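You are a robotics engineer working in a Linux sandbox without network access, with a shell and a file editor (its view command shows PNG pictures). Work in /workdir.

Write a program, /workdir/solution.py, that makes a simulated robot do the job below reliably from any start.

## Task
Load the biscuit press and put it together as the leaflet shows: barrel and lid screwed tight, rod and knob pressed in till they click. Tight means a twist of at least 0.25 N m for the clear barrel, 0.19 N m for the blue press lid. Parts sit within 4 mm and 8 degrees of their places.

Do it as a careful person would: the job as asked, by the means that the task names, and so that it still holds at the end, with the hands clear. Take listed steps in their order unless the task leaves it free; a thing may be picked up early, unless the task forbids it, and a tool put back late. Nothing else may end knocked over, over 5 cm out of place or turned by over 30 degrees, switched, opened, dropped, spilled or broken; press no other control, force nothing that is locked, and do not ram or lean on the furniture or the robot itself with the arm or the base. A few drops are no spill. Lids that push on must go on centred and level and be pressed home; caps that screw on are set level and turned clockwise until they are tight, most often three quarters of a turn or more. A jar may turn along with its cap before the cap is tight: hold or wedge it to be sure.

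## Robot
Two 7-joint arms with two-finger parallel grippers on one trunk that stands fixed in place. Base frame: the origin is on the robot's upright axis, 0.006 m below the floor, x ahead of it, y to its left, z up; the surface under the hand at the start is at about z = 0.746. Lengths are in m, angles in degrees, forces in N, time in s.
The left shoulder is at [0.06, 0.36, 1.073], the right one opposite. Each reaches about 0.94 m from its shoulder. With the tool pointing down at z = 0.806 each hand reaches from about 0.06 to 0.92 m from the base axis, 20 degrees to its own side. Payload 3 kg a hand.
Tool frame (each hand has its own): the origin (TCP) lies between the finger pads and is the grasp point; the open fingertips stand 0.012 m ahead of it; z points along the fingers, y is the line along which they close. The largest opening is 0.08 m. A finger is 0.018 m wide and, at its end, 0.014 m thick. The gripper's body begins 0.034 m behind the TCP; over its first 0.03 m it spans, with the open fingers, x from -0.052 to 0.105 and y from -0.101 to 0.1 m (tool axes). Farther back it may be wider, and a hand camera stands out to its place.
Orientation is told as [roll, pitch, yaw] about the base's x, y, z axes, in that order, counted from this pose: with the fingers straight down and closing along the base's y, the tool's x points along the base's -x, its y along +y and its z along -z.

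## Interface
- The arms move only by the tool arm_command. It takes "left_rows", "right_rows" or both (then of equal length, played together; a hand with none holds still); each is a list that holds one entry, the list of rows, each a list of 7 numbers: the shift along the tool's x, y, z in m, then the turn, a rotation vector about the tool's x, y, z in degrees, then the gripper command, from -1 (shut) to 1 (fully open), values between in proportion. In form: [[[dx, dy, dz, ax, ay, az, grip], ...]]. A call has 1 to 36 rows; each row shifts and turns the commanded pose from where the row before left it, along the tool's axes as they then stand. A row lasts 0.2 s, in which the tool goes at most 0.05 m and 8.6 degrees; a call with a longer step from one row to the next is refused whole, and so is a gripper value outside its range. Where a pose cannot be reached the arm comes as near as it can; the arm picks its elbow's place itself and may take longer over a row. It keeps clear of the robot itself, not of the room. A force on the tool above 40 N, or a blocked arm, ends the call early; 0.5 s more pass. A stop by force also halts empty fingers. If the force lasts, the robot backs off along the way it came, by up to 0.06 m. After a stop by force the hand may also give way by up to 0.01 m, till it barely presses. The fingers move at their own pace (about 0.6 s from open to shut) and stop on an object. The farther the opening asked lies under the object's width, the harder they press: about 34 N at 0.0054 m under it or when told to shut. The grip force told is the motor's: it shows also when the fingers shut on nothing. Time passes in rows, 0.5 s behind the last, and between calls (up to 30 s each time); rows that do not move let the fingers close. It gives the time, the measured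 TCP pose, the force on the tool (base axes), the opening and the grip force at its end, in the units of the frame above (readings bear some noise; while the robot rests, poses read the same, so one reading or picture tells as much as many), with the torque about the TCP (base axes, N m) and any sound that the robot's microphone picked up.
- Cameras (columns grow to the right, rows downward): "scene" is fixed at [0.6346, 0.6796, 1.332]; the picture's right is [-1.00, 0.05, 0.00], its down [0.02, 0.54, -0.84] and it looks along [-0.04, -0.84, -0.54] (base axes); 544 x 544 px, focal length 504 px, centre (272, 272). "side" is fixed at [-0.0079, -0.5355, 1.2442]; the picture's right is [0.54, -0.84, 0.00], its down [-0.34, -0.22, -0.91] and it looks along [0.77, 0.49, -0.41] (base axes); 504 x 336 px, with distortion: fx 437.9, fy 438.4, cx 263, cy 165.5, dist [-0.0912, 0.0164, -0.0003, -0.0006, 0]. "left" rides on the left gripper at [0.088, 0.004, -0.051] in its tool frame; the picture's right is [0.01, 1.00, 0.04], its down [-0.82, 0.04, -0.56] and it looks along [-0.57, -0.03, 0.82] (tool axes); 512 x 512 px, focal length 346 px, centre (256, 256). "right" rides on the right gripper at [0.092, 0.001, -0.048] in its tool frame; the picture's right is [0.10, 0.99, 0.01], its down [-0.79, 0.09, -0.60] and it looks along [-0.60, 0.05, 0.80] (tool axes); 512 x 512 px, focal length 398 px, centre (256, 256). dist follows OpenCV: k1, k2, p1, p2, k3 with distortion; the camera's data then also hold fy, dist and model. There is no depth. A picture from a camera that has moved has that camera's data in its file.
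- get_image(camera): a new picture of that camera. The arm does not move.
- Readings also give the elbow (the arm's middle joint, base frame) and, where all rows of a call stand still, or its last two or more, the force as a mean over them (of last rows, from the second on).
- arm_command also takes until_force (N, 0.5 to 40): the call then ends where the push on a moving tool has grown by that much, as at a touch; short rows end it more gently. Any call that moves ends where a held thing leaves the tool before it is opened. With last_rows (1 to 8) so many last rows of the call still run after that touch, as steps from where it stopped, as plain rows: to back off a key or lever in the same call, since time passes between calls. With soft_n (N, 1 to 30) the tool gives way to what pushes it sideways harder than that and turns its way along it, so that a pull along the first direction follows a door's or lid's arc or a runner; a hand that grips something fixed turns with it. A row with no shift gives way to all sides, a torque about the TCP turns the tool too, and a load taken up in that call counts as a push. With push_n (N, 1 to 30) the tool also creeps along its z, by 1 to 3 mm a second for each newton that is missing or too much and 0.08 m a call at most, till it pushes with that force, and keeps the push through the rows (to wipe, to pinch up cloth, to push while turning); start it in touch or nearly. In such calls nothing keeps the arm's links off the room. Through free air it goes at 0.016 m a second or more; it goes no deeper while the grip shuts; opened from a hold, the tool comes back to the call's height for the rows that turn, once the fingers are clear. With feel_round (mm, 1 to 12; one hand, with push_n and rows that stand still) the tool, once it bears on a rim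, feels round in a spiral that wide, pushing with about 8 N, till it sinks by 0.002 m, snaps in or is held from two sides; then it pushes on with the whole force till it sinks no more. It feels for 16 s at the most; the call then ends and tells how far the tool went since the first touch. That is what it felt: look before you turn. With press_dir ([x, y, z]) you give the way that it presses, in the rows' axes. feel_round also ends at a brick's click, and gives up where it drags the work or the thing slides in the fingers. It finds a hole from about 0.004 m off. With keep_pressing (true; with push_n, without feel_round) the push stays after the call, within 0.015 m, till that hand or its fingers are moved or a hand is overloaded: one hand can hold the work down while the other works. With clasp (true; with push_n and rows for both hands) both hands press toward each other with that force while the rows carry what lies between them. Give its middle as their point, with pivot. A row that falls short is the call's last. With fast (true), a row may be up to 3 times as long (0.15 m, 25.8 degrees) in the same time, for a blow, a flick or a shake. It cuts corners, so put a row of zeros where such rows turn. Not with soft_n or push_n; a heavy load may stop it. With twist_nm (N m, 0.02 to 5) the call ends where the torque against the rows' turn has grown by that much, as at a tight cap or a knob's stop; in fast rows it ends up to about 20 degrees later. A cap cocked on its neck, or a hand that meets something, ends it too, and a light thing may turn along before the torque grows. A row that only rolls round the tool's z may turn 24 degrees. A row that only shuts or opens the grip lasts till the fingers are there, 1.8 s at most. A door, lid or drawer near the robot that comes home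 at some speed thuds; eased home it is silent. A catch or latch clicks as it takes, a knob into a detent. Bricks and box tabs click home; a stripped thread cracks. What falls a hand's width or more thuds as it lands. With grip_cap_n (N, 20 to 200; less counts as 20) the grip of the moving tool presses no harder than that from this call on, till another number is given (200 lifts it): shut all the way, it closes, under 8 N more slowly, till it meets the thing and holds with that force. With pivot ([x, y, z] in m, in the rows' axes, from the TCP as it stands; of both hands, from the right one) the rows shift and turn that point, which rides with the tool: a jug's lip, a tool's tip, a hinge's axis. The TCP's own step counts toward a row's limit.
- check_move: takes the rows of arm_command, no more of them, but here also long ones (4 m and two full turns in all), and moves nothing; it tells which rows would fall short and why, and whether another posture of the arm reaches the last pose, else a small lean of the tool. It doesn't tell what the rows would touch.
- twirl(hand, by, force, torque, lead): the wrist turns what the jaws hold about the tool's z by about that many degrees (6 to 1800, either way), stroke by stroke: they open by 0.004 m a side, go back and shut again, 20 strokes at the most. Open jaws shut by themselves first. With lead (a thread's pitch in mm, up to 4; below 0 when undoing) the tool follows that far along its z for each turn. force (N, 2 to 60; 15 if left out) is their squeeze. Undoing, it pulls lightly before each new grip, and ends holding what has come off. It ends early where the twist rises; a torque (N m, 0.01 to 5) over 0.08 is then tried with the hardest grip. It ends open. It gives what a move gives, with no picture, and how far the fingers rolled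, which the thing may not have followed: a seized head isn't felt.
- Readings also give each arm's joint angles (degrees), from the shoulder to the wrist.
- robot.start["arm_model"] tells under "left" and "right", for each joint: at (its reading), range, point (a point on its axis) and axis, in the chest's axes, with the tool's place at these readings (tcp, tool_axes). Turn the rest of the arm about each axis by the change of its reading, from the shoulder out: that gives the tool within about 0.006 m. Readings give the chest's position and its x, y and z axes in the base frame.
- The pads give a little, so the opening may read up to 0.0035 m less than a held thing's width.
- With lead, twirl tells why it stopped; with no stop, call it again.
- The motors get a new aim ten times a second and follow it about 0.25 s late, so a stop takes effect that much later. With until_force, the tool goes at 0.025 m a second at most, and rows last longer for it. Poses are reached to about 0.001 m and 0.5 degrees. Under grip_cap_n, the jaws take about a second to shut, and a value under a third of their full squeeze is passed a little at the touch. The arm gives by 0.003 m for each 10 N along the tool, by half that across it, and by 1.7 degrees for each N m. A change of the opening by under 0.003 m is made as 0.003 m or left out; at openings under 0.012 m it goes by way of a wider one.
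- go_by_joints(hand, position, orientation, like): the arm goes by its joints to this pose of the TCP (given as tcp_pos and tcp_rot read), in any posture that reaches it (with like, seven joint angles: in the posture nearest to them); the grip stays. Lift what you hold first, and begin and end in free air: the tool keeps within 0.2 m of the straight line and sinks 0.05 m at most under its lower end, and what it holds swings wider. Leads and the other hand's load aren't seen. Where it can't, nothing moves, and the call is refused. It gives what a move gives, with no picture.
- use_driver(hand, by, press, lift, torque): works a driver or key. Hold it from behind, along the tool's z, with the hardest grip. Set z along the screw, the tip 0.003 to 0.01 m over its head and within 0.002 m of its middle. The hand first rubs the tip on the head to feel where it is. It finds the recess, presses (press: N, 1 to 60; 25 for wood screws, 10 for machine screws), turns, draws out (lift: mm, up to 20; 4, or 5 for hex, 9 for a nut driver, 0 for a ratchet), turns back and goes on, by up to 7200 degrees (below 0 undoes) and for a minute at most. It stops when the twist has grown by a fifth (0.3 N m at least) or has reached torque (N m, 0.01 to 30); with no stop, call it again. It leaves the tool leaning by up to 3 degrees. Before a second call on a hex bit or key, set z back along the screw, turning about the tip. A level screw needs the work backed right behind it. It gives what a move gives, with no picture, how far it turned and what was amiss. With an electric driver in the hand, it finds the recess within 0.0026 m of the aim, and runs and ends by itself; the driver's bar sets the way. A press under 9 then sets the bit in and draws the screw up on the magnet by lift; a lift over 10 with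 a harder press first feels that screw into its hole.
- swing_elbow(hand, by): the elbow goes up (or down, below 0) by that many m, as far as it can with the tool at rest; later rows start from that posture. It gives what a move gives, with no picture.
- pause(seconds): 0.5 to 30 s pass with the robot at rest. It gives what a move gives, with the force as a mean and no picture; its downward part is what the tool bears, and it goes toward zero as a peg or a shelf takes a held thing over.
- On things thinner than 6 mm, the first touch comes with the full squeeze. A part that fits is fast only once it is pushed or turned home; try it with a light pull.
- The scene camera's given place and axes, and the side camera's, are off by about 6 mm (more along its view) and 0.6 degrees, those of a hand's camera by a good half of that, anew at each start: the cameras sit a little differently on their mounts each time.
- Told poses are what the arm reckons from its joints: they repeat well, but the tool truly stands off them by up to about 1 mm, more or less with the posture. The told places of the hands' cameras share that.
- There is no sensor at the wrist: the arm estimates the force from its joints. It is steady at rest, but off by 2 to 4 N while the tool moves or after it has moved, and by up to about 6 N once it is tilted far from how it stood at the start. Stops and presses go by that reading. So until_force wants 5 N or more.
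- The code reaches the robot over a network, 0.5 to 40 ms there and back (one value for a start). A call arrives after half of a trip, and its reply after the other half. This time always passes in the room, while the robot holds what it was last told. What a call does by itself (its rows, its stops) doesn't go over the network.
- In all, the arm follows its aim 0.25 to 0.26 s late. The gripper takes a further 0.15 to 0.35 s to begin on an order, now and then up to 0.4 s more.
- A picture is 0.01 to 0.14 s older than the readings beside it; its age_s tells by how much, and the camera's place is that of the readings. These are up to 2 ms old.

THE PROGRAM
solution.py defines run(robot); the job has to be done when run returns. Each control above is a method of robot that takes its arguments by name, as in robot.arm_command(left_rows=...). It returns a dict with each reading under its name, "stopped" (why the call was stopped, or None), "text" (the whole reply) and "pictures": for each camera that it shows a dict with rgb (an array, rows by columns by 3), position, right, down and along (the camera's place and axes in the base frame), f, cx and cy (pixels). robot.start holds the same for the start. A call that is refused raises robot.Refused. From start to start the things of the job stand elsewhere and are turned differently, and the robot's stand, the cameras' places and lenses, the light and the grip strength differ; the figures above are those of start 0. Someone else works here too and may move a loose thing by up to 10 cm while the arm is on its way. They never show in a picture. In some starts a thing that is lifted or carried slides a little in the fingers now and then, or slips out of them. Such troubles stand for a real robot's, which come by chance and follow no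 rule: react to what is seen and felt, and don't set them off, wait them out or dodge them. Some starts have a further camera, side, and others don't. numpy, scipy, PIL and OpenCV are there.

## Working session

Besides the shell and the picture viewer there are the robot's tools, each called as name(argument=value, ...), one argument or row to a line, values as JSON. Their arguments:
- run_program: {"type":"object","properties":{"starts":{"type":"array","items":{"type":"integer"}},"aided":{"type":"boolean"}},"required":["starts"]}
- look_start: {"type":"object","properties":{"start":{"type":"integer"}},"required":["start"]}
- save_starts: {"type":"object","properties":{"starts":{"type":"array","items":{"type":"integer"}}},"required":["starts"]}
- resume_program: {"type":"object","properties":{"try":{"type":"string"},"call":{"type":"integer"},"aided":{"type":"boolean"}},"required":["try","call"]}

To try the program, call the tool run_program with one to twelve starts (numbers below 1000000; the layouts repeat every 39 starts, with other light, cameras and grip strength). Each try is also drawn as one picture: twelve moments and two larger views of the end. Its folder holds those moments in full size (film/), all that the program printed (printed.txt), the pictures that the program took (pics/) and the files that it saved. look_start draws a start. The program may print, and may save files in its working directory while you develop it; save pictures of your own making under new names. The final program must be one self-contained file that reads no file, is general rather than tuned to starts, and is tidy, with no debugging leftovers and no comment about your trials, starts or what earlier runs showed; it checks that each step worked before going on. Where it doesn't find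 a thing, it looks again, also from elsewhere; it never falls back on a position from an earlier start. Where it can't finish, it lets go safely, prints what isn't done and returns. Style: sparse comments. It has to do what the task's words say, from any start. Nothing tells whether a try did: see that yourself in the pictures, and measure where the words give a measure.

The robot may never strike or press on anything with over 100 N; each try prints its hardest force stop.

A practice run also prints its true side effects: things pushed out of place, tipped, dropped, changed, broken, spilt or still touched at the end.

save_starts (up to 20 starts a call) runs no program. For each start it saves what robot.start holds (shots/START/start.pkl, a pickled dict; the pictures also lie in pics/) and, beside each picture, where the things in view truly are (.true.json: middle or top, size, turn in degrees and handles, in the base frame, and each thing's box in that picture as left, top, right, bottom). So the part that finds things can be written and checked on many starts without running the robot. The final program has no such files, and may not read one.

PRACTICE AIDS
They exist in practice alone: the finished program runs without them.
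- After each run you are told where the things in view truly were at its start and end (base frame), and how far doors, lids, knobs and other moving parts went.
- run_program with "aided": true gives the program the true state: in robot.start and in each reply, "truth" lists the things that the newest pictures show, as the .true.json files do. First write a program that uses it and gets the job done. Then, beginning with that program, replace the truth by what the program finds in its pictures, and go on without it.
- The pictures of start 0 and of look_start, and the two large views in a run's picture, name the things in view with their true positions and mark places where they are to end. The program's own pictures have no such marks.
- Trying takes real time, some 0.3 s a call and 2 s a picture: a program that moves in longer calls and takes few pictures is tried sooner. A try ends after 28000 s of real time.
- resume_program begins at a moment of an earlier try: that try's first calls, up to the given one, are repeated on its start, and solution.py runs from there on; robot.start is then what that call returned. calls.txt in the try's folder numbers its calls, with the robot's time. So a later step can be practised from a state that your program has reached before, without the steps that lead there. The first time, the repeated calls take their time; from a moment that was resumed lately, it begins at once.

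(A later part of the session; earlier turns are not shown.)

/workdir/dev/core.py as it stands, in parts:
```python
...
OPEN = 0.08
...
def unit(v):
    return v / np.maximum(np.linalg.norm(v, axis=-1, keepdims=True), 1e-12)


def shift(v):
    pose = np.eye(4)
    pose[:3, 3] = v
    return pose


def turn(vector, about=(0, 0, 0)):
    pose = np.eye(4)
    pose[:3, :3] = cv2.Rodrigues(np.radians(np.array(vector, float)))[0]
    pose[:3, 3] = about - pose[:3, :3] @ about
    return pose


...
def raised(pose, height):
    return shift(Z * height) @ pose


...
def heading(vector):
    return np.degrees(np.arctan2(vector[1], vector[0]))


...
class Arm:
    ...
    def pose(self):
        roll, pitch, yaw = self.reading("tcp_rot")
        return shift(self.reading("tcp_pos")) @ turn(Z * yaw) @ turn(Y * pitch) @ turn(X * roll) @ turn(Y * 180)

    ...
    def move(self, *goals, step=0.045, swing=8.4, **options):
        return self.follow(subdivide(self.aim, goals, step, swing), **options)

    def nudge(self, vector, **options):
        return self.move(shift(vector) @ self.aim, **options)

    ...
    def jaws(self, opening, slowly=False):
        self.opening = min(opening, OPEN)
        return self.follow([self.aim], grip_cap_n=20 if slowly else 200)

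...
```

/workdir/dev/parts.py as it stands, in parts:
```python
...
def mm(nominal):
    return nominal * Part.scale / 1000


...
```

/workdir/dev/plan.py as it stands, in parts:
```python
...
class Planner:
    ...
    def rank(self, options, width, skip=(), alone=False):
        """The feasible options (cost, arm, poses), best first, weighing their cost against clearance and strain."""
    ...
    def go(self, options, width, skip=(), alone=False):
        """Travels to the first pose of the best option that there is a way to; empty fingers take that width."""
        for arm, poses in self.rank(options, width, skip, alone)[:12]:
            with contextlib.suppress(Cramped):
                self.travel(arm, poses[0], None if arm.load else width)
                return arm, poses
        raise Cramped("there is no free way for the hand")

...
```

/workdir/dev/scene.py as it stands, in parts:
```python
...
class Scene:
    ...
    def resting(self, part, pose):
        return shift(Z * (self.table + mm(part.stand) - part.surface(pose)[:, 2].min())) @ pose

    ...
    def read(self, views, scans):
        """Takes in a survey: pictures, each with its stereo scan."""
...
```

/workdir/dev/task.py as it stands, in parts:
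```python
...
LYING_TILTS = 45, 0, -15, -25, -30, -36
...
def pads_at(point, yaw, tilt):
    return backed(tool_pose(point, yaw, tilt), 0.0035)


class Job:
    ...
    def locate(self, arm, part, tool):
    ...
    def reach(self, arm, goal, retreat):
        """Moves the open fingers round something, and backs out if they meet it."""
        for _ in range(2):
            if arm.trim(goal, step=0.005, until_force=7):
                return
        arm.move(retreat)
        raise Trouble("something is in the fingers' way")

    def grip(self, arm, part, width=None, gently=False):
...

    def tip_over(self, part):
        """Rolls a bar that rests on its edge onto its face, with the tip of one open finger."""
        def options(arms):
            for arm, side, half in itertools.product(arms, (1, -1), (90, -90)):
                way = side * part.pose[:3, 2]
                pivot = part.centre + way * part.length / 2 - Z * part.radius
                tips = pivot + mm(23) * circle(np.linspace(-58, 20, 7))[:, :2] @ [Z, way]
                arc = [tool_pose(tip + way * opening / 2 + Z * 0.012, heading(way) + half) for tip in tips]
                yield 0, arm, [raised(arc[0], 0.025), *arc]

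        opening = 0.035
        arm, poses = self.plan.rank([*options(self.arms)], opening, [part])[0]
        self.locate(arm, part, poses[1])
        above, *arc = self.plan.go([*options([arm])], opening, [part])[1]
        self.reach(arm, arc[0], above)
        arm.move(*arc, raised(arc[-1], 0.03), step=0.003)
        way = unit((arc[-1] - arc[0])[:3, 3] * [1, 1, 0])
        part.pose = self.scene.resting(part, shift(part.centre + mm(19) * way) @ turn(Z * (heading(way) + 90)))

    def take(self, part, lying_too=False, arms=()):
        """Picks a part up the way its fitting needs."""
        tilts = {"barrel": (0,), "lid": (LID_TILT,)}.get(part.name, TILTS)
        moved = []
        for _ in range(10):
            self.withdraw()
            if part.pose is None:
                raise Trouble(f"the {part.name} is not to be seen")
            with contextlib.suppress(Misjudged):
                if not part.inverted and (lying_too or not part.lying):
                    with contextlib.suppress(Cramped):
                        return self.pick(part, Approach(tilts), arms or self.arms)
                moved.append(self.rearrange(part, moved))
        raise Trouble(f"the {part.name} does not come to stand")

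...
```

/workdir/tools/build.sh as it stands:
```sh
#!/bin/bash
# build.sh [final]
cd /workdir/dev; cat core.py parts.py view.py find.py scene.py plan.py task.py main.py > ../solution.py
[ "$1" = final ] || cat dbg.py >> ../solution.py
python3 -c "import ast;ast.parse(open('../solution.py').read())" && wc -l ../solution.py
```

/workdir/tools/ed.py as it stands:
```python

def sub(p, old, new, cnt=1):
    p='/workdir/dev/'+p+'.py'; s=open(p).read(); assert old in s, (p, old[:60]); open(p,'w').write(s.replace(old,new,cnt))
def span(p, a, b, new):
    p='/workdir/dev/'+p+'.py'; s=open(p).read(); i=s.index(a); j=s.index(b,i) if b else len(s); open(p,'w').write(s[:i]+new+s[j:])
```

```bash
cd /workdir && grep -v "clear_fits\|travel\|circle_round\|fit locate" runs/092_start5016/trace.txt | cut -c1-150 | head -40;  tail -5 runs/092_start5016/trace.txt | cut -c1-150
```

```text
 > pick 2275 handle  
 < pick 2281 TROUBLE the handle lies otherwise than it seemed
  . 2283 JOINTS l 1408 [26 -24 -30 134 -12 87 2] [-4 -20 -4 134 -4 86 -6] 
  . 2291 lower/trim l 15 1423 [554.6 72.9 769.6] [0 30 -4] F [-3 -3 5] Tz -0.25 0.08 w 31.9 0.0 !! {'stopped': 'stopped in row 14 (left hand):'} 
  . 2292 lower/nudge l 3 1424 [555.1 72.7 769.6] [0 30 -4] F [-5 -2 11] Tz -0.2 0.1 w 31.9 0.1  
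  . 2293 lower/nudge l 1 1425 [554.5 73.3 769.8] [0 30 -4] F [-3 -3 5] Tz -0.32 0.09 w 31.9 0.1  
  . 2294 rearrange/drag l 25 1430 [607.7 28.4 769.4] [0 30 -4] F [-4 0 5] Tz -0.11 0.09 w 31.9 0.0  
  . 2295 drag/nudge l 3 1431 [607.2 28.3 799.1] [0 30 -4] F [-3 -2 2] Tz -0.39 0.1 w 31.9 0.1  
  . 2304 lower/trim l 14 1449 [605.0 27.8 769.5] [0 -20 176] F [-3 -2 4] Tz -0.03 0.31 w 31.7 0.0 !! {'stopped': 'stopped in row 14 (left hand):'} 
  . 2305 lower/nudge l 3 1450 [605.3 27.6 769.3] [0 -20 176] F [-3 -1 9] Tz -0.08 0.3 w 31.7 0.0  
  . 2306 lower/nudge l 1 1451 [604.3 28.0 769.4] [0 -20 176] F [-3 -1 3] Tz -0.13 0.31 w 31.7 0.1  
  . 2307 rearrange/drag l 25 1456 [639.1 -32.6 769.4] [0 -20 176] F [-3 -1 6] Tz -0.17 0.32 w 31.7 0.0  
  . 2308 drag/nudge l 3 1458 [638.9 -32.6 798.5] [0 -20 176] F [-2 -4 1] Tz -0.23 0.3 w 31.7 0.0  
  . 2317 lower/trim r 14 1478 [636.6 -31.4 768.0] [0 10 -3] F [1 1 2] Tz 0.17 -0.08 w 31.9 0.3 !! {'stopped': 'stopped in row 14 (right hand)'} 
  . 2318 lower/nudge r 3 1479 [636.4 -31.0 767.9] [0 10 -3] F [0 -0 7] Tz 0.12 -0.08 w 31.9 0.2  
  . 2319 lower/nudge r 1 1480 [636.1 -31.7 768.1] [0 10 -3] F [1 0 2] Tz 0.03 -0.09 w 31.8 0.0  
  . 2320 rearrange/drag r 25 1485 [649.1 -97.7 767.9] [0 10 -3] F [1 4 7] Tz 0.03 -0.05 w 31.8 0.1  
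  . 2321 drag/nudge r 3 1486 [648.5 -99.9 795.1] [0 10 -3] F [1 2 -0] Tz 0.02 -0.05 w 31.8 0.0  
  . 2330 reach/trim r 6 1503 [661.8 -100.4 760.0] [0 0 87] F [1 1 2] Tz 0.29 -0.18 w 34.7 0.0  
  . 2331 rearrange/tip_over r 23 1508 [690.2 -101.4 799.9] [-0 0 87] F [1 0 -1] Tz 0.13 -0.15 w 34.7 0.0  
 > pick 2332 handle  
 < pick 2338 TROUBLE the handle lies otherwise than it seemed
  . 2347 reach/trim r 5 1538 [670.5 -100.3 759.4] [-0 -0 89] F [-0 1 1] Tz 0.25 -0.24 w 34.7 0.1  
  . 2348 rearrange/tip_over r 23 1544 [699.2 -101.5 799.9] [-0 -0 89] F [2 1 2] Tz 0.1 -0.25 w 34.7 0.0  
  . 2350 JOINTS r 1550 [-50 -24 36 132 7 88 -20] [-6 -19 -4 132 -5 88 -8] 
 > pick 2350 handle  
 < pick 2356 TROUBLE the handle lies otherwise than it seemed
  . 2365 reach/trim r 5 1577 [680.0 -100.8 759.9] [0 0 90] F [1 2 1] Tz 0.21 -0.15 w 34.9 0.1  
  . 2366 rearrange/tip_over r 23 1582 [709.0 -101.3 799.6] [0 0 90] F [-1 2 2] Tz 0.12 -0.17 w 34.9 0.0  
  . 2368 JOINTS r 1589 [-43 -21 30 132 4 88 -18] [-5 -18 -4 132 -4 88 -8] 
 > pick 2368 handle  
 < pick 2374 TROUBLE the handle lies otherwise than it seemed
CRASH Traceback (most recent call last):
  File "solution.py", line 2270, in run
    _run(Spy(robot))
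    ~~~~^^^^^^^^^^^^
  File "solution.py", line 2138, in run
    steps = job.steps()
  File "solution.py", line 2259, in steps
    exec(open("/workdir/exp.py").read(), globals(), dict(s=s)); return []
    raise Trouble(f"the {part.name} does not come to stand")
<run_path>.Trouble: the handle does not come to stand

END t 1596 k 1.0587 table 0.7350 cpu 25
SEAT foot [0 0 -1] disc [-1 0 -0] barrel [0 0 -1] dough [-2 1 0] piston [0 0 -0] rod [0 0 -0] lid [0 0 0] collar [-1 0 -0]
```

```bash
cd /workdir && cat > /tmp/e.py <<'EOF'
exec(open('/workdir/tools/ed.py').read())
span('task','    def tip_over(self, part):','    def take(self, part, lying_too','''    def tip_over(self, part):
        """Stands a bar that rests on its edge on one end, and lets it sink sideways onto its face."""
        def options(arms):
            for arm, side, tilt, lean in itertools.product(arms, (1, -1), LYING_TILTS, (30, -30, 20, -20)):
                end = side * unit(part.pose[:3, 0] * [1, 1, 0])
                heel = part.centre - end * mm(part.bar[0])
                tool = pads_at(heel + end * mm(74) + Z * 0.004, heading(end) + 180 * (tilt <= 0), tilt)
                rising = [turn(np.cross(end, Z) * angle, heel) @ tool for angle in (0, 30, 60, 90)]
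                sinking = raised(turn(end * lean, heel) @ rising[-1], -0.005)
                yield -abs(tilt) - abs(lean), arm, [raised(tool, 0.03), *rising, sinking]

        opening = 0.032
        arm, poses = self.plan.rank([*options(self.arms)], opening, [part])[0]
        self.locate(arm, part, poses[1])
        above, tool, *way = self.plan.go([*options([arm])], opening, [part])[1]
        self.reach(arm, tool, above)
        self.grip(arm, part, 2 * part.bar[2])
        arm.move(*way, step=0.005)
        arm.jaws(OPEN)
        fall = unit((way[-1] - way[-2])[:3, 3] * [1, 1, 0])
        arm.nudge(0.02 * fall + Z * 0.05, step=0.01)
        part.pose = self.scene.resting(part, shift(way[-1][:3, 3]) @ turn(Z * heading(fall)))

''')
EOF
python3 /tmp/e.py; bash tools/build.sh
```

```text
2279 ../solution.py
```

resume_program(
  try="076_start5016",
  call=920,
  aided=true,
)

```text
start 5016: the program ran to its end; ended at 1626 s after 120 calls; force stops 0; side effects: none; picture: runs/093_start5016/film.png
truly, at the start (base frame, m): press foot middle [0.762, -0.024, 0.747], turned 112.0 degrees; star disc middle [0.606, 0.274, 0.769], turned -45.0 degrees; chilled dough log middle [0.66, -0.113, 0.777], turned -125.0 degrees; white piston middle [0.68, -0.243, 0.749], turned -172.0 degrees; red dosing collar middle [0.497, 0.153, 0.744], turned 60.0 degrees; black cross handle middle [0.573, 0.069, 0.743], turned 78.0 degrees; clear barrel middle [0.746, 0.086, 0.76], turned 61.0 degrees; piston rod middle [0.637, 0.2, 0.787], turned -89.0 degrees; blue press lid middle [0.76, 0.19, 0.748], turned 10.0 degrees; blue end knob middle [0.451, -0.076, 0.744], turned 117.0 degrees; parts holder middle [0.62, 0.239, 0.751], turned -67.0 degrees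; red lollipop middle [0.731, 0.371, 0.773], turned -92.0 degrees; biscuit fence middle [0.675, 0.392, 0.758], turned -92.0 degrees; biscuit chimney middle [0.572, 0.435, 0.753], turned -67.0 degrees; biscuit tree middle [0.734, 0.44, 0.774], turned -92.0 degrees; biscuit rack middle [0.705, 0.439, 0.743], turned -92.0 degrees
truly, at the end (base frame, m): 
CRASH
```

```bash
cd /workdir; ls; cat resume.txt; wc -l dev/*.py; grep -v "clear_fits\|travel\|circle_round\|fit locate" runs/093_start5016/trace.txt | cut -c1-170 | tail -40; tail -20 runs/093_start5016/printed.txt
```

```text
cache
dev
dev_bak10
dev_bak11
dev_bak12
dev_bak13
dev_bak14
dev_bak6
dev_bak7
dev_bak8
dev_bak9
exp.py
final_v1.py
pics
resume.txt
runs
shots
solution.py
start0
tools
077_start5016 2273 exec
    25 dev/base0.py
    46 dev/base1.py
   271 dev/core.py
   123 dev/dbg.py
    24 dev/dbg_old.py
   179 dev/find.py
    19 dev/main.py
   165 dev/parts.py
   172 dev/plan.py
   261 dev/scene.py
   940 dev/task.py
   149 dev/view.py
  2374 total
  . 2386 reach/trim r 5 1614 [641.5 -341.8 750.5] [-0 -0 -9] F [-0 2 1] Tz 0.25 -0.18 w 39.5 0.0  
  . 2387 grip/jaws r 1 1616 [641.4 -341.9 750.6] [0 -0 -9] F [0 2 1] Tz 0.09 -0.19 w 27.5 0.0  
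  . 2388 grip/jaws r 1 1616 [641.4 -341.9 750.6] [0 -0 -9] F [0 2 1] Tz 0.1 -0.18 w 22.7 28.3  
  . 2389 pick/nudge r 3 1618 [640.6 -342.2 780.7] [0 -0 -8] F [2 1 0] Tz -0.14 -0.13 w 22.7 29.0  
  . 2391 gripping/squeeze r 2 1624 [610.5 -269.9 927.5] [0 0 -7] F [-1 1 1] Tz 0.02 -0.16 w 0.0 23.0  
  . 2392 gripping/squeeze r 2 1625 [610.5 -269.9 927.5] [0 0 -7] F [-1 1 1] Tz 0.02 -0.15 w 0.0 22.9  
  . 2393 gripping/squeeze r 2 1626 [610.5 -269.9 927.5] [0 0 -7] F [-1 1 1] Tz 0.02 -0.14 w 0.0 22.9  
CRASH Traceback (most recent call last):
  File "solution.py", line 2274, in run
    _run(Spy(robot))
    ~~~~^^^^^^^^^^^^
  File "solution.py", line 2142, in run
    steps = job.steps()
  File "solution.py", line 2263, in steps
    exec(open("/workdir/exp.py").read(), globals(), dict(s=s)); return []
    ~~~~^^^^^^^^^^^^^^^^^^^^^^^^^^^^^^^^^^^^^^^^^^^^^^^^^^^^^^
  File "<string>", line 8, in <module>
  File "<string>", line 7, in go
  File "solution.py", line 1685, in add
    self.insert(part)
    ~~~~~~~~~~~^^^^^^
  File "solution.py", line 1704, in insert
    entry = self.entry(arm, mate, self.present(arm, mate))
                                  ~~~~~~~~~~~~^^^^^^^^^^^
  File "solution.py", line 1674, in present
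    yaw = heading(self.plan.go(options, arm.width)[1][0][:3, 1]) - 90
                  ~~~~~~~~~~~~^^^^^^^^^^^^^^^^^^^^
  File "solution.py", line 1104, in go
    ~~~~~~~~~~~^^^^^^^^^^^^^^^^^^^^^^^^^^^^^^^^^^^^^^^^^^^^
    if not arm.follow(best[1]):
           ~~~~~~~~~~^^^^^^^^^
  File "solution.py", line 204, in follow
    self.check_load()
    ~~~~~~~~~~~~~~~^^
  File "solution.py", line 186, in check_load
    raise Slipped(f"the {list(self.load)[-1].name} slipped out of the fingers")
<run_path>.Slipped: the handle slipped out of the fingers

END t 1626 k 1.0587 table 0.7350 cpu 28
SEAT foot [0 0 -1] disc [-1 0 -0] barrel [0 0 -1] dough [-2 1 0] piston [0 0 -0] rod [0 0 -0] lid [0 0 0] collar [-1 0 -0]
CRASH
```

```bash
cd /workdir; cat dev/task.py | sed -n 1,420p
```

```text
# In nominal mm: the width at which a part is gripped; how far below its top the pads' middle goes when it stands and
# when it lies; the part that it enters or goes over; the part that bears it, and how far its bottom ends above that
# one's; and how much higher it stands before it is screwed or pressed home.
Fitting = collections.namedtuple("Fitting", "width depth depth_lying mate base seat proud")
FITTINGS = {
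    "foot": Fitting(57.5, 10, 9, None, None, 0, 0),
    "disc": Fitting(46.5, 2, 1.5, "foot", "foot", 12, 0),
    "barrel": Fitting(47, 13, 18, "foot", "foot", 15, 6),
    "dough": Fitting(38.5, 26, 32, "barrel", "foot", 15, 0),
    "piston": Fitting(20, 1.5, 3, "barrel", "foot", 95, 0),
    "rod": Fitting(8, 15, 42, "piston", "piston", 12, 1.3),
    "lid": Fitting(56.5, 8, 9, "rod", "foot", 105, 6.5),
    "collar": Fitting(23, 0.5, 5, "rod", "foot", 131, 0),
    "handle": Fitting(22, 4, 5, "rod", "rod", 66, 0),
    "knob": Fitting(23, 4, 5, "rod", "rod", 83, 1),
}
# How a part may be taken: the hand's tilts, how far askew to the part it comes, and its yaws if the part is round.
Approach = collections.namedtuple("Approach", "tilts skew yaws", defaults=(0, range(-180, 180, 15)))
THREADED = "barrel", "lid"
TILTS = 0, 10, -10, 20, -20, 30, -28, 40
LYING_TILTS = 45, 0, -15, -25, -30, -36
LYING_ROLLS = 0, 8, -8, 15, -15, 22, -22
SKEWS = 0, 20, 35, 45, 54
SIDEWAYS = 90, 80, 100, 70, 110, 60, 120
YAWS = range(-180, 180, 15)
BEARINGS = np.array([35, 72, 110])
BARREL_HOLD = (100, 90, 110, 120), (88, 83)
LID_YAWS, LID_TILT = (68, 80, 56, 92), 43
PITCH = 0.003
TIGHT = 0.55


def top_of(part):
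    if part.pose[2, 2] > 0.7:
        return apply(part.pose, Z * part.length / 2)
    return part.centre + Z * (part.surface()[:, 2].max() - part.centre[2])


def grip_width(part):
    return 2 * part.radius if part.inverted else mm(FITTINGS[part.name].width)


def held(part, tool):
    """The part's pose in the tool frame, once the pads have centred it and lined it up."""
    grip = np.linalg.solve(tool, part.pose)
    if part.reversible and grip[:3, 3] @ grip[:3, 2] > 0:
        grip = grip @ turn(X * 180)
    axis = grip[:3, 2]
    grip = turn(np.degrees(np.cross(axis, unit(axis * [1, 0, 1])))) @ grip
    return shift(-Y * grip[1, 3]) @ grip


def spiral(count, step):
    return sorted(square(count, step), key=np.linalg.norm)


def pads_at(point, yaw, tilt):
    return backed(tool_pose(point, yaw, tilt), 0.0035)


class Job:
    def __init__(self, robot):
        Part.scale = 1.0
        self.rig = Rig(robot)
        self.arms = self.rig.arms
        self.scene = Scene()
        self.plan = Planner(self.scene)
        self.parts, self.press = self.scene.parts, self.scene.press

    # Looking

    def survey(self, aside=0.0):
        views, scans = [], []
        for arm in self.arms:
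            self.plan.park(arm.other)
            for x, y, lean in STATIONS:
                tool = self.plan.station(arm, x + aside, y + aside, lean)
                triple = []
                with contextlib.suppress(Cramped):
                    for step in (-X, 0 * X, Y * arm.sign):
                        self.plan.travel(arm, shift(step * 0.045) @ tool, OPEN)
                        triple.append(arm.view())
                    views.append(triple[1])
                    scans.append(stereo(triple[1], triple[::2]))
        self.plan.park(arm)
        self.scene.read(views, scans)

    def view(self, arm):
        view = arm.view()
        for low, high in finger_boxes(arm.other.width):
            box = apply(arm.other.pose, corners(low - 0.001, high + 0.001))
            if ((box - view.position) @ view.axes[2]).min() > 0.02:
                view.blank(box)
        return view

    def circle_round(self, arm, part, tool, near=0.05):
        """Two pictures down the tool's axis, rolled against each other, so that the camera's errors cancel."""
        aimed = shift(top_of(part) - tool[:3, 3]) @ tool
        options = [(400 * extra + 0.5 * (90 - abs(roll)), arm,
                    [backed(aimed, near + extra) @ turn(Z * angle) for angle in np.linspace(roll, 0, 7)])
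                   for extra in (0, 0.025, 0.055, 0.1, 0.16) for roll in (90, -90, 60, -60, 35, -35)]
        poses = self.plan.go(options, OPEN)[1]
        first = self.view(arm)
        if not arm.move(poses[-1], swing=15):
            raise Trouble(f"the {arm.side} arm stopped on its way")
        return [first, self.view(arm)]

    def locate(self, arm, part, tool):
        views = self.circle_round(arm, part, tool)
        expected, found = part.pose, []
        freedom = 0.01, 0.01, 0.0007, 0, 0, 5 * part.directed, 0.01
        for yaw in range(-48, 49, 8) if part.bar else [0]:
            part.pose = turn(Z * yaw, expected[:3, 3]) @ expected
            found.append(fit_either_way(part, views, freedom, arm.mount_slack, roam=0.012))
        if max(result.score for _, result in found) < 0.55 or part.bar:
            for face in part.faces():
                found += clear_fits(part, views, [self.scene.resting(part, rest) for rest in face], arm.mount_slack)
        pose, result = max(found, key=lambda item: item[1].score)
        if part.name == "disc" and result.score < 0.72:  # after a fall it may lean on its stand, or lie beside it
            part.pose = leaning(part, views, pose[:3, 3], (0, 10, 20, 30), 0.006)
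            pose, result = fit_either_way(part, views, [0.003, 0.003, 0.003, 4, 4, 0, 0], arm.mount_slack, roam=0)
        if result.score < (0.3 if part.colour in (CLEAR, MIRROR, BLACK, TAN) else 0.41) or result.worst < 0.2:
            part.pose = expected
            self.scene.mistakes[part].append(part.centre)
            raise Trouble(f"the {part.name} is not where it was seen")
        if part.name == "barrel":  # its ends look alike
            pose = pose @ turn(X * 180 * (pose[:3, 2] @ expected[:3, 2] < 0))
        part.pose, turned = pose, pose[:3, 2] @ expected[:3, 2] < 0.85
        if turned and part.name == "barrel":
            part.reversible = True
            raise Trouble("the barrel has fallen over")
        if turned or np.linalg.norm(part.centre - expected[:3, 3]) > 0.025:
            raise Misjudged(f"the {part.name} lies otherwise than it seemed")

    def fit_press(self, views, freedom, **options):
        result = fit(self.scene.marks(), views, freedom, cover=self.press, **options)
        if result.score < 0.2:
            raise Trouble("the press is not where it was")
        return result.motion

    def locate_press(self, arm, views):
        motion = self.fit_press(views, [0.01, 0.01, 0, 0, 0, 0, 0], slack=arm.mount_slack, roam=0.012)
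        for part in self.press:
            part.pose = motion @ part.pose

    def astray(self, view, reach):
        """How far off its reckoned place, sideways and upward, the view shows the press."""
        axes = turn(Z * heading(self.press[0].centre - view.position))[:3, :3]
        return self.fit_press([view], [0, reach, reach, 0, 0, 0, 0], axes=axes, roam=reach)[:3, 3]

    def side_view(self, view):
        """Shifts the view into line with the press, which takes out the error of the camera's place."""
        view.displace(-self.astray(view, 0.003))
        return view

    def side_views(self, watcher, point):
        views = []
        for bearing in watcher.sign * BEARINGS:
            with contextlib.suppress(Cramped):
                self.plan.watch(watcher, point, bearing)
            views.append(self.view(watcher))
        self.locate_press(watcher, views)
        return [self.side_view(view) for view in views]

    def sight(self, arm, mate, views):
        """Measures how the held part really stands to its mate; it may have slid or turned in the fingers."""
        (part, grip), = arm.load.items()
        arm.check_load()
        own = arm.view()
        mate.pose = self.refined(mate, views)[0]
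        found = []
        for pitch, slide in itertools.product(range(-24, 25, 4), np.arange(-1, 9) * 0.003):
            pose = raised(arm.pose @ turn(Y * pitch) @ grip, -slide)
            score, best = settle(part, views, pose, 0.0015)
            trust = (1 - 0.08 * bool(pitch) - 0.08 * bool(slide)) * (1 - 0.004 * abs(pitch))
            found.append((trust * (score + settle(part, [own], pose, 0.0015)[0]), best))
        part.pose = max(found, key=lambda item: item[0])[1]
        result = fit([part], views, [0.002, 0.002, 0.002, 0.5, 2, 0.5, 0], axes=arm.pose[:3, :3], roam=0)
        if result.score < 0.2:
            return
        # Over a millimetre or two the reckoning is as good as the pictures, and the pads allow no more than that.
        seen = np.linalg.solve(arm.pose, result.motion @ part.pose)
        slid = seen[:3, 3] - grip[:3, 3]
        slid[1] = np.clip(slid[1], -0.0012, 0.0012)
        seen[:3, 3] = grip[:3, 3] + slid * np.interp(np.abs(slid), [0.0015, 0.003], [0.45, 1])
        arm.load = {part: seen}

    def refined(self, part, views):
        """The pose of a part of the press within its play, and how well it matches there."""
        lean = 1.5 * (part.name == "rod")
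        part.pose = settle(part, views, part.pose, 0.003, self.press)[1]
        result = fit([part], views, [0.001, 0.001, 0.001, lean, lean, 10 * part.directed, 0], cover=self.press, roam=0)
        return result.motion @ part.pose, result.score

    def calibrate(self, arm):
        """Fits the camera's mount and the parts' scale to pictures of the foot from all round."""
        foot = self.parts["foot"]
        self.plan.park(arm.other)
        views = (self.circle_round(arm, foot, tool_pose(foot.centre, 0), 0.15)
                 + self.circle_round(arm, foot, tool_pose(foot.centre, 30 * arm.sign))
                 + self.circle_round(arm, foot, tool_pose(foot.centre, -170 * arm.sign)))

        def fitted(depth):  # the camera's place is least well known along its view
            arm.mount_error[:] = *arm.along * depth, 0, 0, 0
            return fit([foot], views, [0.01, 0.01, 0, 0, 0, 0, 0.01], MOUNT_SLACK, roam=0.012)

        depth = max(np.linspace(-0.018, 0.018, 10), key=lambda one: fitted(one).score)
        result = fitted(depth + fitted(depth).mount[:3] @ arm.along)
        if result.score < 0.53 or result.worst < 0.35:
            arm.mount_error[:], arm.mount_slack = 0, MOUNT_SLACK
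            raise Trouble("the foot is not where it was put")
        foot.pose = result.motion @ foot.pose
        Part.scale *= 1 + result.growth / 2
        arm.mount_error += result.mount
        arm.mount_slack = (0.0005, 0.05)

    def feel_level(self, point, beyond):
        """The height at which shut fingertips come to rest on their way down to the point and that far beyond it."""
        options = [(0, arm, [tool_pose(point + Z * height, yaw) for height in (0.04, 0.012)])
                   for arm in self.arms for yaw in YAWS]
        arm, (above, tool) = self.plan.go(options, 0, self.press)
        arm.lower(raised(tool, -beyond))
        level = arm.pose[2, 3] - 0.012
        arm.trim(above)
        return level

    def touch_table(self, spot):
        level = self.feel_level(spot + Z * self.scene.table, 0.017)
        if level < self.scene.table - 0.015:
            raise Trouble("the table is not where it was seen")
        self.scene.set_table(level)

    # Taking and putting

    def grasps(self, part, tilts, skew, yaws):
        """Costs and tool poses for taking the part as it rests. Fingers that come askew turn the part as they shut."""
        fitting = FITTINGS[part.name]
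        if part.lying:
            ends = [part.pose[:3, 2], -part.pose[:3, 2]][:1 + part.reversible]
            for end, tilt, roll, off in itertools.product(ends, LYING_TILTS, LYING_ROLLS, {skew, -skew}):
                point = part.centre + end * (part.length / 2 - mm(fitting.depth_lying))
                tool = turn(end * roll, point) @ pads_at(point, heading(end) + off + 180 * (tilt <= 0), tilt)
                yield 1.5 * abs(roll) - 0.5 * abs(tilt), tool
            return
        turns = [(0, yaw) for yaw in yaws]
        if part.bar or abs(part.pose[2, 2]) < 0.995:
            along = heading(part.pose[:3, 0 if part.bar else 2])
            turns = [(off, along + off + half) for off in {skew, -skew, 11, -11} for half in (0, 180)]
        for (off, yaw), tilt in itertools.product(turns, tilts):
            yield abs(tilt - tilts[0]) + 2 * abs(off), pads_at(top_of(part) - Z * mm(fitting.depth), yaw, tilt)

    def ground(self, part):
        return self.scene.table + mm(25.5 * bool(part.stand))

    def choose_grasp(self, part, approach, arms, decide):
        floor = self.ground(part) + 0.0015
        cosine, sine, _ = circle(approach.skew)
        span = (grip_width(part) + 0.018 * sine) / cosine
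        for margin in (0.016, 0.007) if span < OPEN - 0.005 else ():
            opening = min(OPEN, span + margin)
            options = []
            for cost, tool in self.grasps(part, *approach):
                tips = lowest(finger_boxes(opening), tool)
                poses = [raised(tool, top_of(part)[2] + 0.012 - tips), raised(tool, max(0, floor - tips))]
                for arm in arms:
                    righting = min(cost for cost, _ in self.landings(arm, part, held(part, tool))) if part.lying else 0
                    options.append((cost + righting + 2000 * max(0, floor - tips), arm, poses))
            with contextlib.suppress(Cramped):
                return decide(options, opening, [part])
        raise Cramped(f"there is no room to take the {part.name}")

    def pick(self, part, approach, arms):
        arm, (_, tool) = self.choose_grasp(part, approach, arms, self.plan.rank)[0]
        self.locate(arm, part, tool)
        arm, (above, tool) = self.choose_grasp(part, approach, [arm], self.plan.go)
        opening = arm.opening
        self.reach(arm, tool, above)
        flat = top_of(part)[2] < self.ground(part) + 0.0045
        if flat:
            arm.lower(raised(tool, -0.006))
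            arm.nudge(Z * 0.0005)
        if not self.grip(arm, part, gently=flat):
            arm.jaws(opening)
            arm.move(above)
            self.scene.mistakes[part].append(part.centre)
            raise Trouble(f"the fingers missed the {part.name}")
        arm.load = {part: held(part, arm.pose)}
        if not arm.nudge(Z * 0.03, step=0.01):
            raise Trouble(f"the {part.name} did not come up")
        self.scene.mistakes[part].clear()
        self.scene.handled.add(part)
        return arm

    def reach(self, arm, goal, retreat):
        """Moves the open fingers round something, and backs out if they meet it."""
        for _ in range(2):
            if arm.trim(goal, step=0.005, until_force=7):
                return
        arm.move(retreat)
        raise Trouble("something is in the fingers' way")

    def grip(self, arm, part, width=None, gently=False):
        width = mm(width) if width else grip_width(part)
        if part.name != "dough":
            arm.jaws(width + 0.004)  # at full speed the fingers would strike the part, or ride over a thin edge
            arm.jaws(width - 0.003 if gently else 0)
            return arm.squeeze() > 3 if gently else abs(arm.width - width) < 0.0045
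        # The dough dents, so the fingers are not shut but set just narrow enough to keep it from sliding.
        tool, gap, force = arm.aim, width - 0.005, 0
        while force < 2 and gap > width / 2:
            arm.jaws(gap + 0.013)
            arm.jaws(gap, slowly=True)
            arm.follow([tool] * 8)
            arm.move(raised(tool, 0.008), step=0.004)
            force = arm.squeeze()
            arm.move(tool, step=0.004)
            gap -= (3.3 - force) / 750
        return force > 1.15

    def release(self, arm, rise=0.03):
        arm.load = {}
        arm.jaws(arm.width + 0.014)
        arm.nudge(Z * rise, step=0.015)

    def holders(self, spot, gone):
        """The arms that have room to hold the barrel from the side at that spot, once those parts are gone."""
        point = [*spot[:2], self.scene.table + mm(90) - 0.02]
        for arm in self.arms:
            with contextlib.suppress(Cramped):
                yield self.plan.rank(self.holds(arm, point, *BARREL_HOLD), OPEN, gone, alone=True)[0][0]

    def work_spots(self, part, gone):
        spots = itertools.islice(self.scene.free_spots((0.48, 0), [part], apart=0.1), 10)
        return sorted(spots, key=lambda spot: -len([*self.holders(spot, [part, *gone])]))

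    def landings(self, arm, part, grip):
        """Costs and tool poses that put a held part on the table, at the origin.

        It ends upright, or if it is held by its lower end, on its side or on its head. Where the hand cannot get low
        enough for that, a squat part is put down on its rim and settles by itself."""
        upright = np.linalg.inv(grip)
        toppling = np.degrees(np.arctan2(2 * part.radius, part.length))
        for tip in (90, -90, 180) if grip[2, 2] > 0.2 else [0]:
            ways = []
            for lean in np.linspace(-0.45, 0.45, 9) * (90 - toppling if tip % 180 else toppling):
                tool = self.scene.resting(part, turn(upright[:3, 1] * (tip + lean))) @ upright
                drop = max(0, self.scene.table + 0.005 - lowest(body_boxes(arm), tool))
                ways.append((abs(tip) + abs(lean) + 4000 * drop, raised(tool, drop)))
            yield min(ways, key=lambda way: way[0])

    def set_down(self, arm, spots=()):
        (part, grip), = arm.load.items()
        part.stand = 0
        landings = self.landings(arm, part, grip)
        wish = part.centre[:2].clip((0.48, -0.3), (0.58, 0.3)) if part.lying else (0.5, 0.25 * arm.sign)
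        spots = itertools.chain(spots, self.scene.free_spots(wish, [part]))
        options = []
        for (rank, spot), yaw, (cost, landing) in itertools.product(zip(range(5), spots), YAWS, landings):
            tool = shift(spot) @ turn(Z * yaw) @ landing
            turning = np.linalg.norm(between(arm.pose, tool)[1])
            options.append((cost + 25 * rank + 0.15 * turning, arm, [raised(tool, 0.03), tool]))
        tool = self.plan.go(options, arm.width + 0.014)[1][1]
        arm.lower(raised(tool, -0.002))
        part.pose = self.scene.resting(part, part.toppled(part.pose))
        self.release(arm, 0.04)

    def drag(self, part):
        """Draws a bar out from where the hand has no room across it, with a fingertip on either of its arms."""
        things, shell = self.scene.obstacles([part]), part.surface()

        def clearance(way):
            swept = np.vstack(np.linspace(shell + 0.4 * way, shell + way, 5))
            return distance(swept, things).min() - 0.3 * way @ unit(part.centre)

        def options(arms):
            for arm, half, tilt in itertools.product(arms, (90, -90), TILTS):
                tool = backed(tool_pose(top_of(part), heading(part.pose[:3, 0]) + half, tilt), 0.012)
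                tool = shift(0.009 * np.sign(tilt) * tool[:3, 0]) @ tool  # the fingertips' lower edge bears
                yield abs(tilt), arm, [raised(tool, 0.02), tool, shift(away) @ tool]

        away = max(0.07 * circle(np.arange(0, 360, 20)), key=clearance)
        arm, poses = self.plan.rank([*options(self.arms)], mm(30), [part])[0]
        self.locate(arm, part, poses[1])
        self.plan.go([*options([arm])], mm(30), [part])
        arm.lower(raised(arm.aim, -0.028))
        arm.move(raised(arm.aim, -0.002), shift(away - Z * 0.002) @ arm.aim, step=0.003)
        arm.nudge(Z * 0.03, step=0.01)
        part.pose = shift(away) @ part.pose

    def tip_over(self, part):
        """Stands a bar that rests on its edge on one end, and lets it sink sideways onto its face."""
        def options(arms):
            for arm, side, tilt, lean in itertools.product(arms, (1, -1), LYING_TILTS, (30, -30, 20, -20)):
                end = side * unit(part.pose[:3, 0] * [1, 1, 0])
                heel = part.centre - end * mm(part.bar[0])
                tool = pads_at(heel + end * mm(74) + Z * 0.004, heading(end) + 180 * (tilt <= 0), tilt)
                rising = [turn(np.cross(end, Z) * angle, heel) @ tool for angle in (0, 30, 60, 90)]
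                sinking = raised(turn(end * lean, heel) @ rising[-1], -0.005)
                yield -abs(tilt) - abs(lean), arm, [raised(tool, 0.03), *rising, sinking]

        opening = 0.032
        arm, poses = self.plan.rank([*options(self.arms)], opening, [part])[0]
        self.locate(arm, part, poses[1])
        above, tool, *way = self.plan.go([*options([arm])], opening, [part])[1]
        self.reach(arm, tool, above)
        self.grip(arm, part, 2 * part.bar[2])
        arm.move(*way, step=0.005)
        arm.jaws(OPEN)
        fall = unit((way[-1] - way[-2])[:3, 3] * [1, 1, 0])
        arm.nudge(0.02 * fall + Z * 0.05, step=0.01)
        part.pose = self.scene.resting(part, shift(way[-1][:3, 3]) @ turn(Z * heading(fall)))

    def take(self, part, lying_too=False, arms=()):
        """Picks a part up the way its fitting needs."""
        tilts = {"barrel": (0,), "lid": (LID_TILT,)}.get(part.name, TILTS)
        moved = []
        for _ in range(10):
            self.withdraw()
            if part.pose is None:
                raise Trouble(f"the {part.name} is not to be seen")
```

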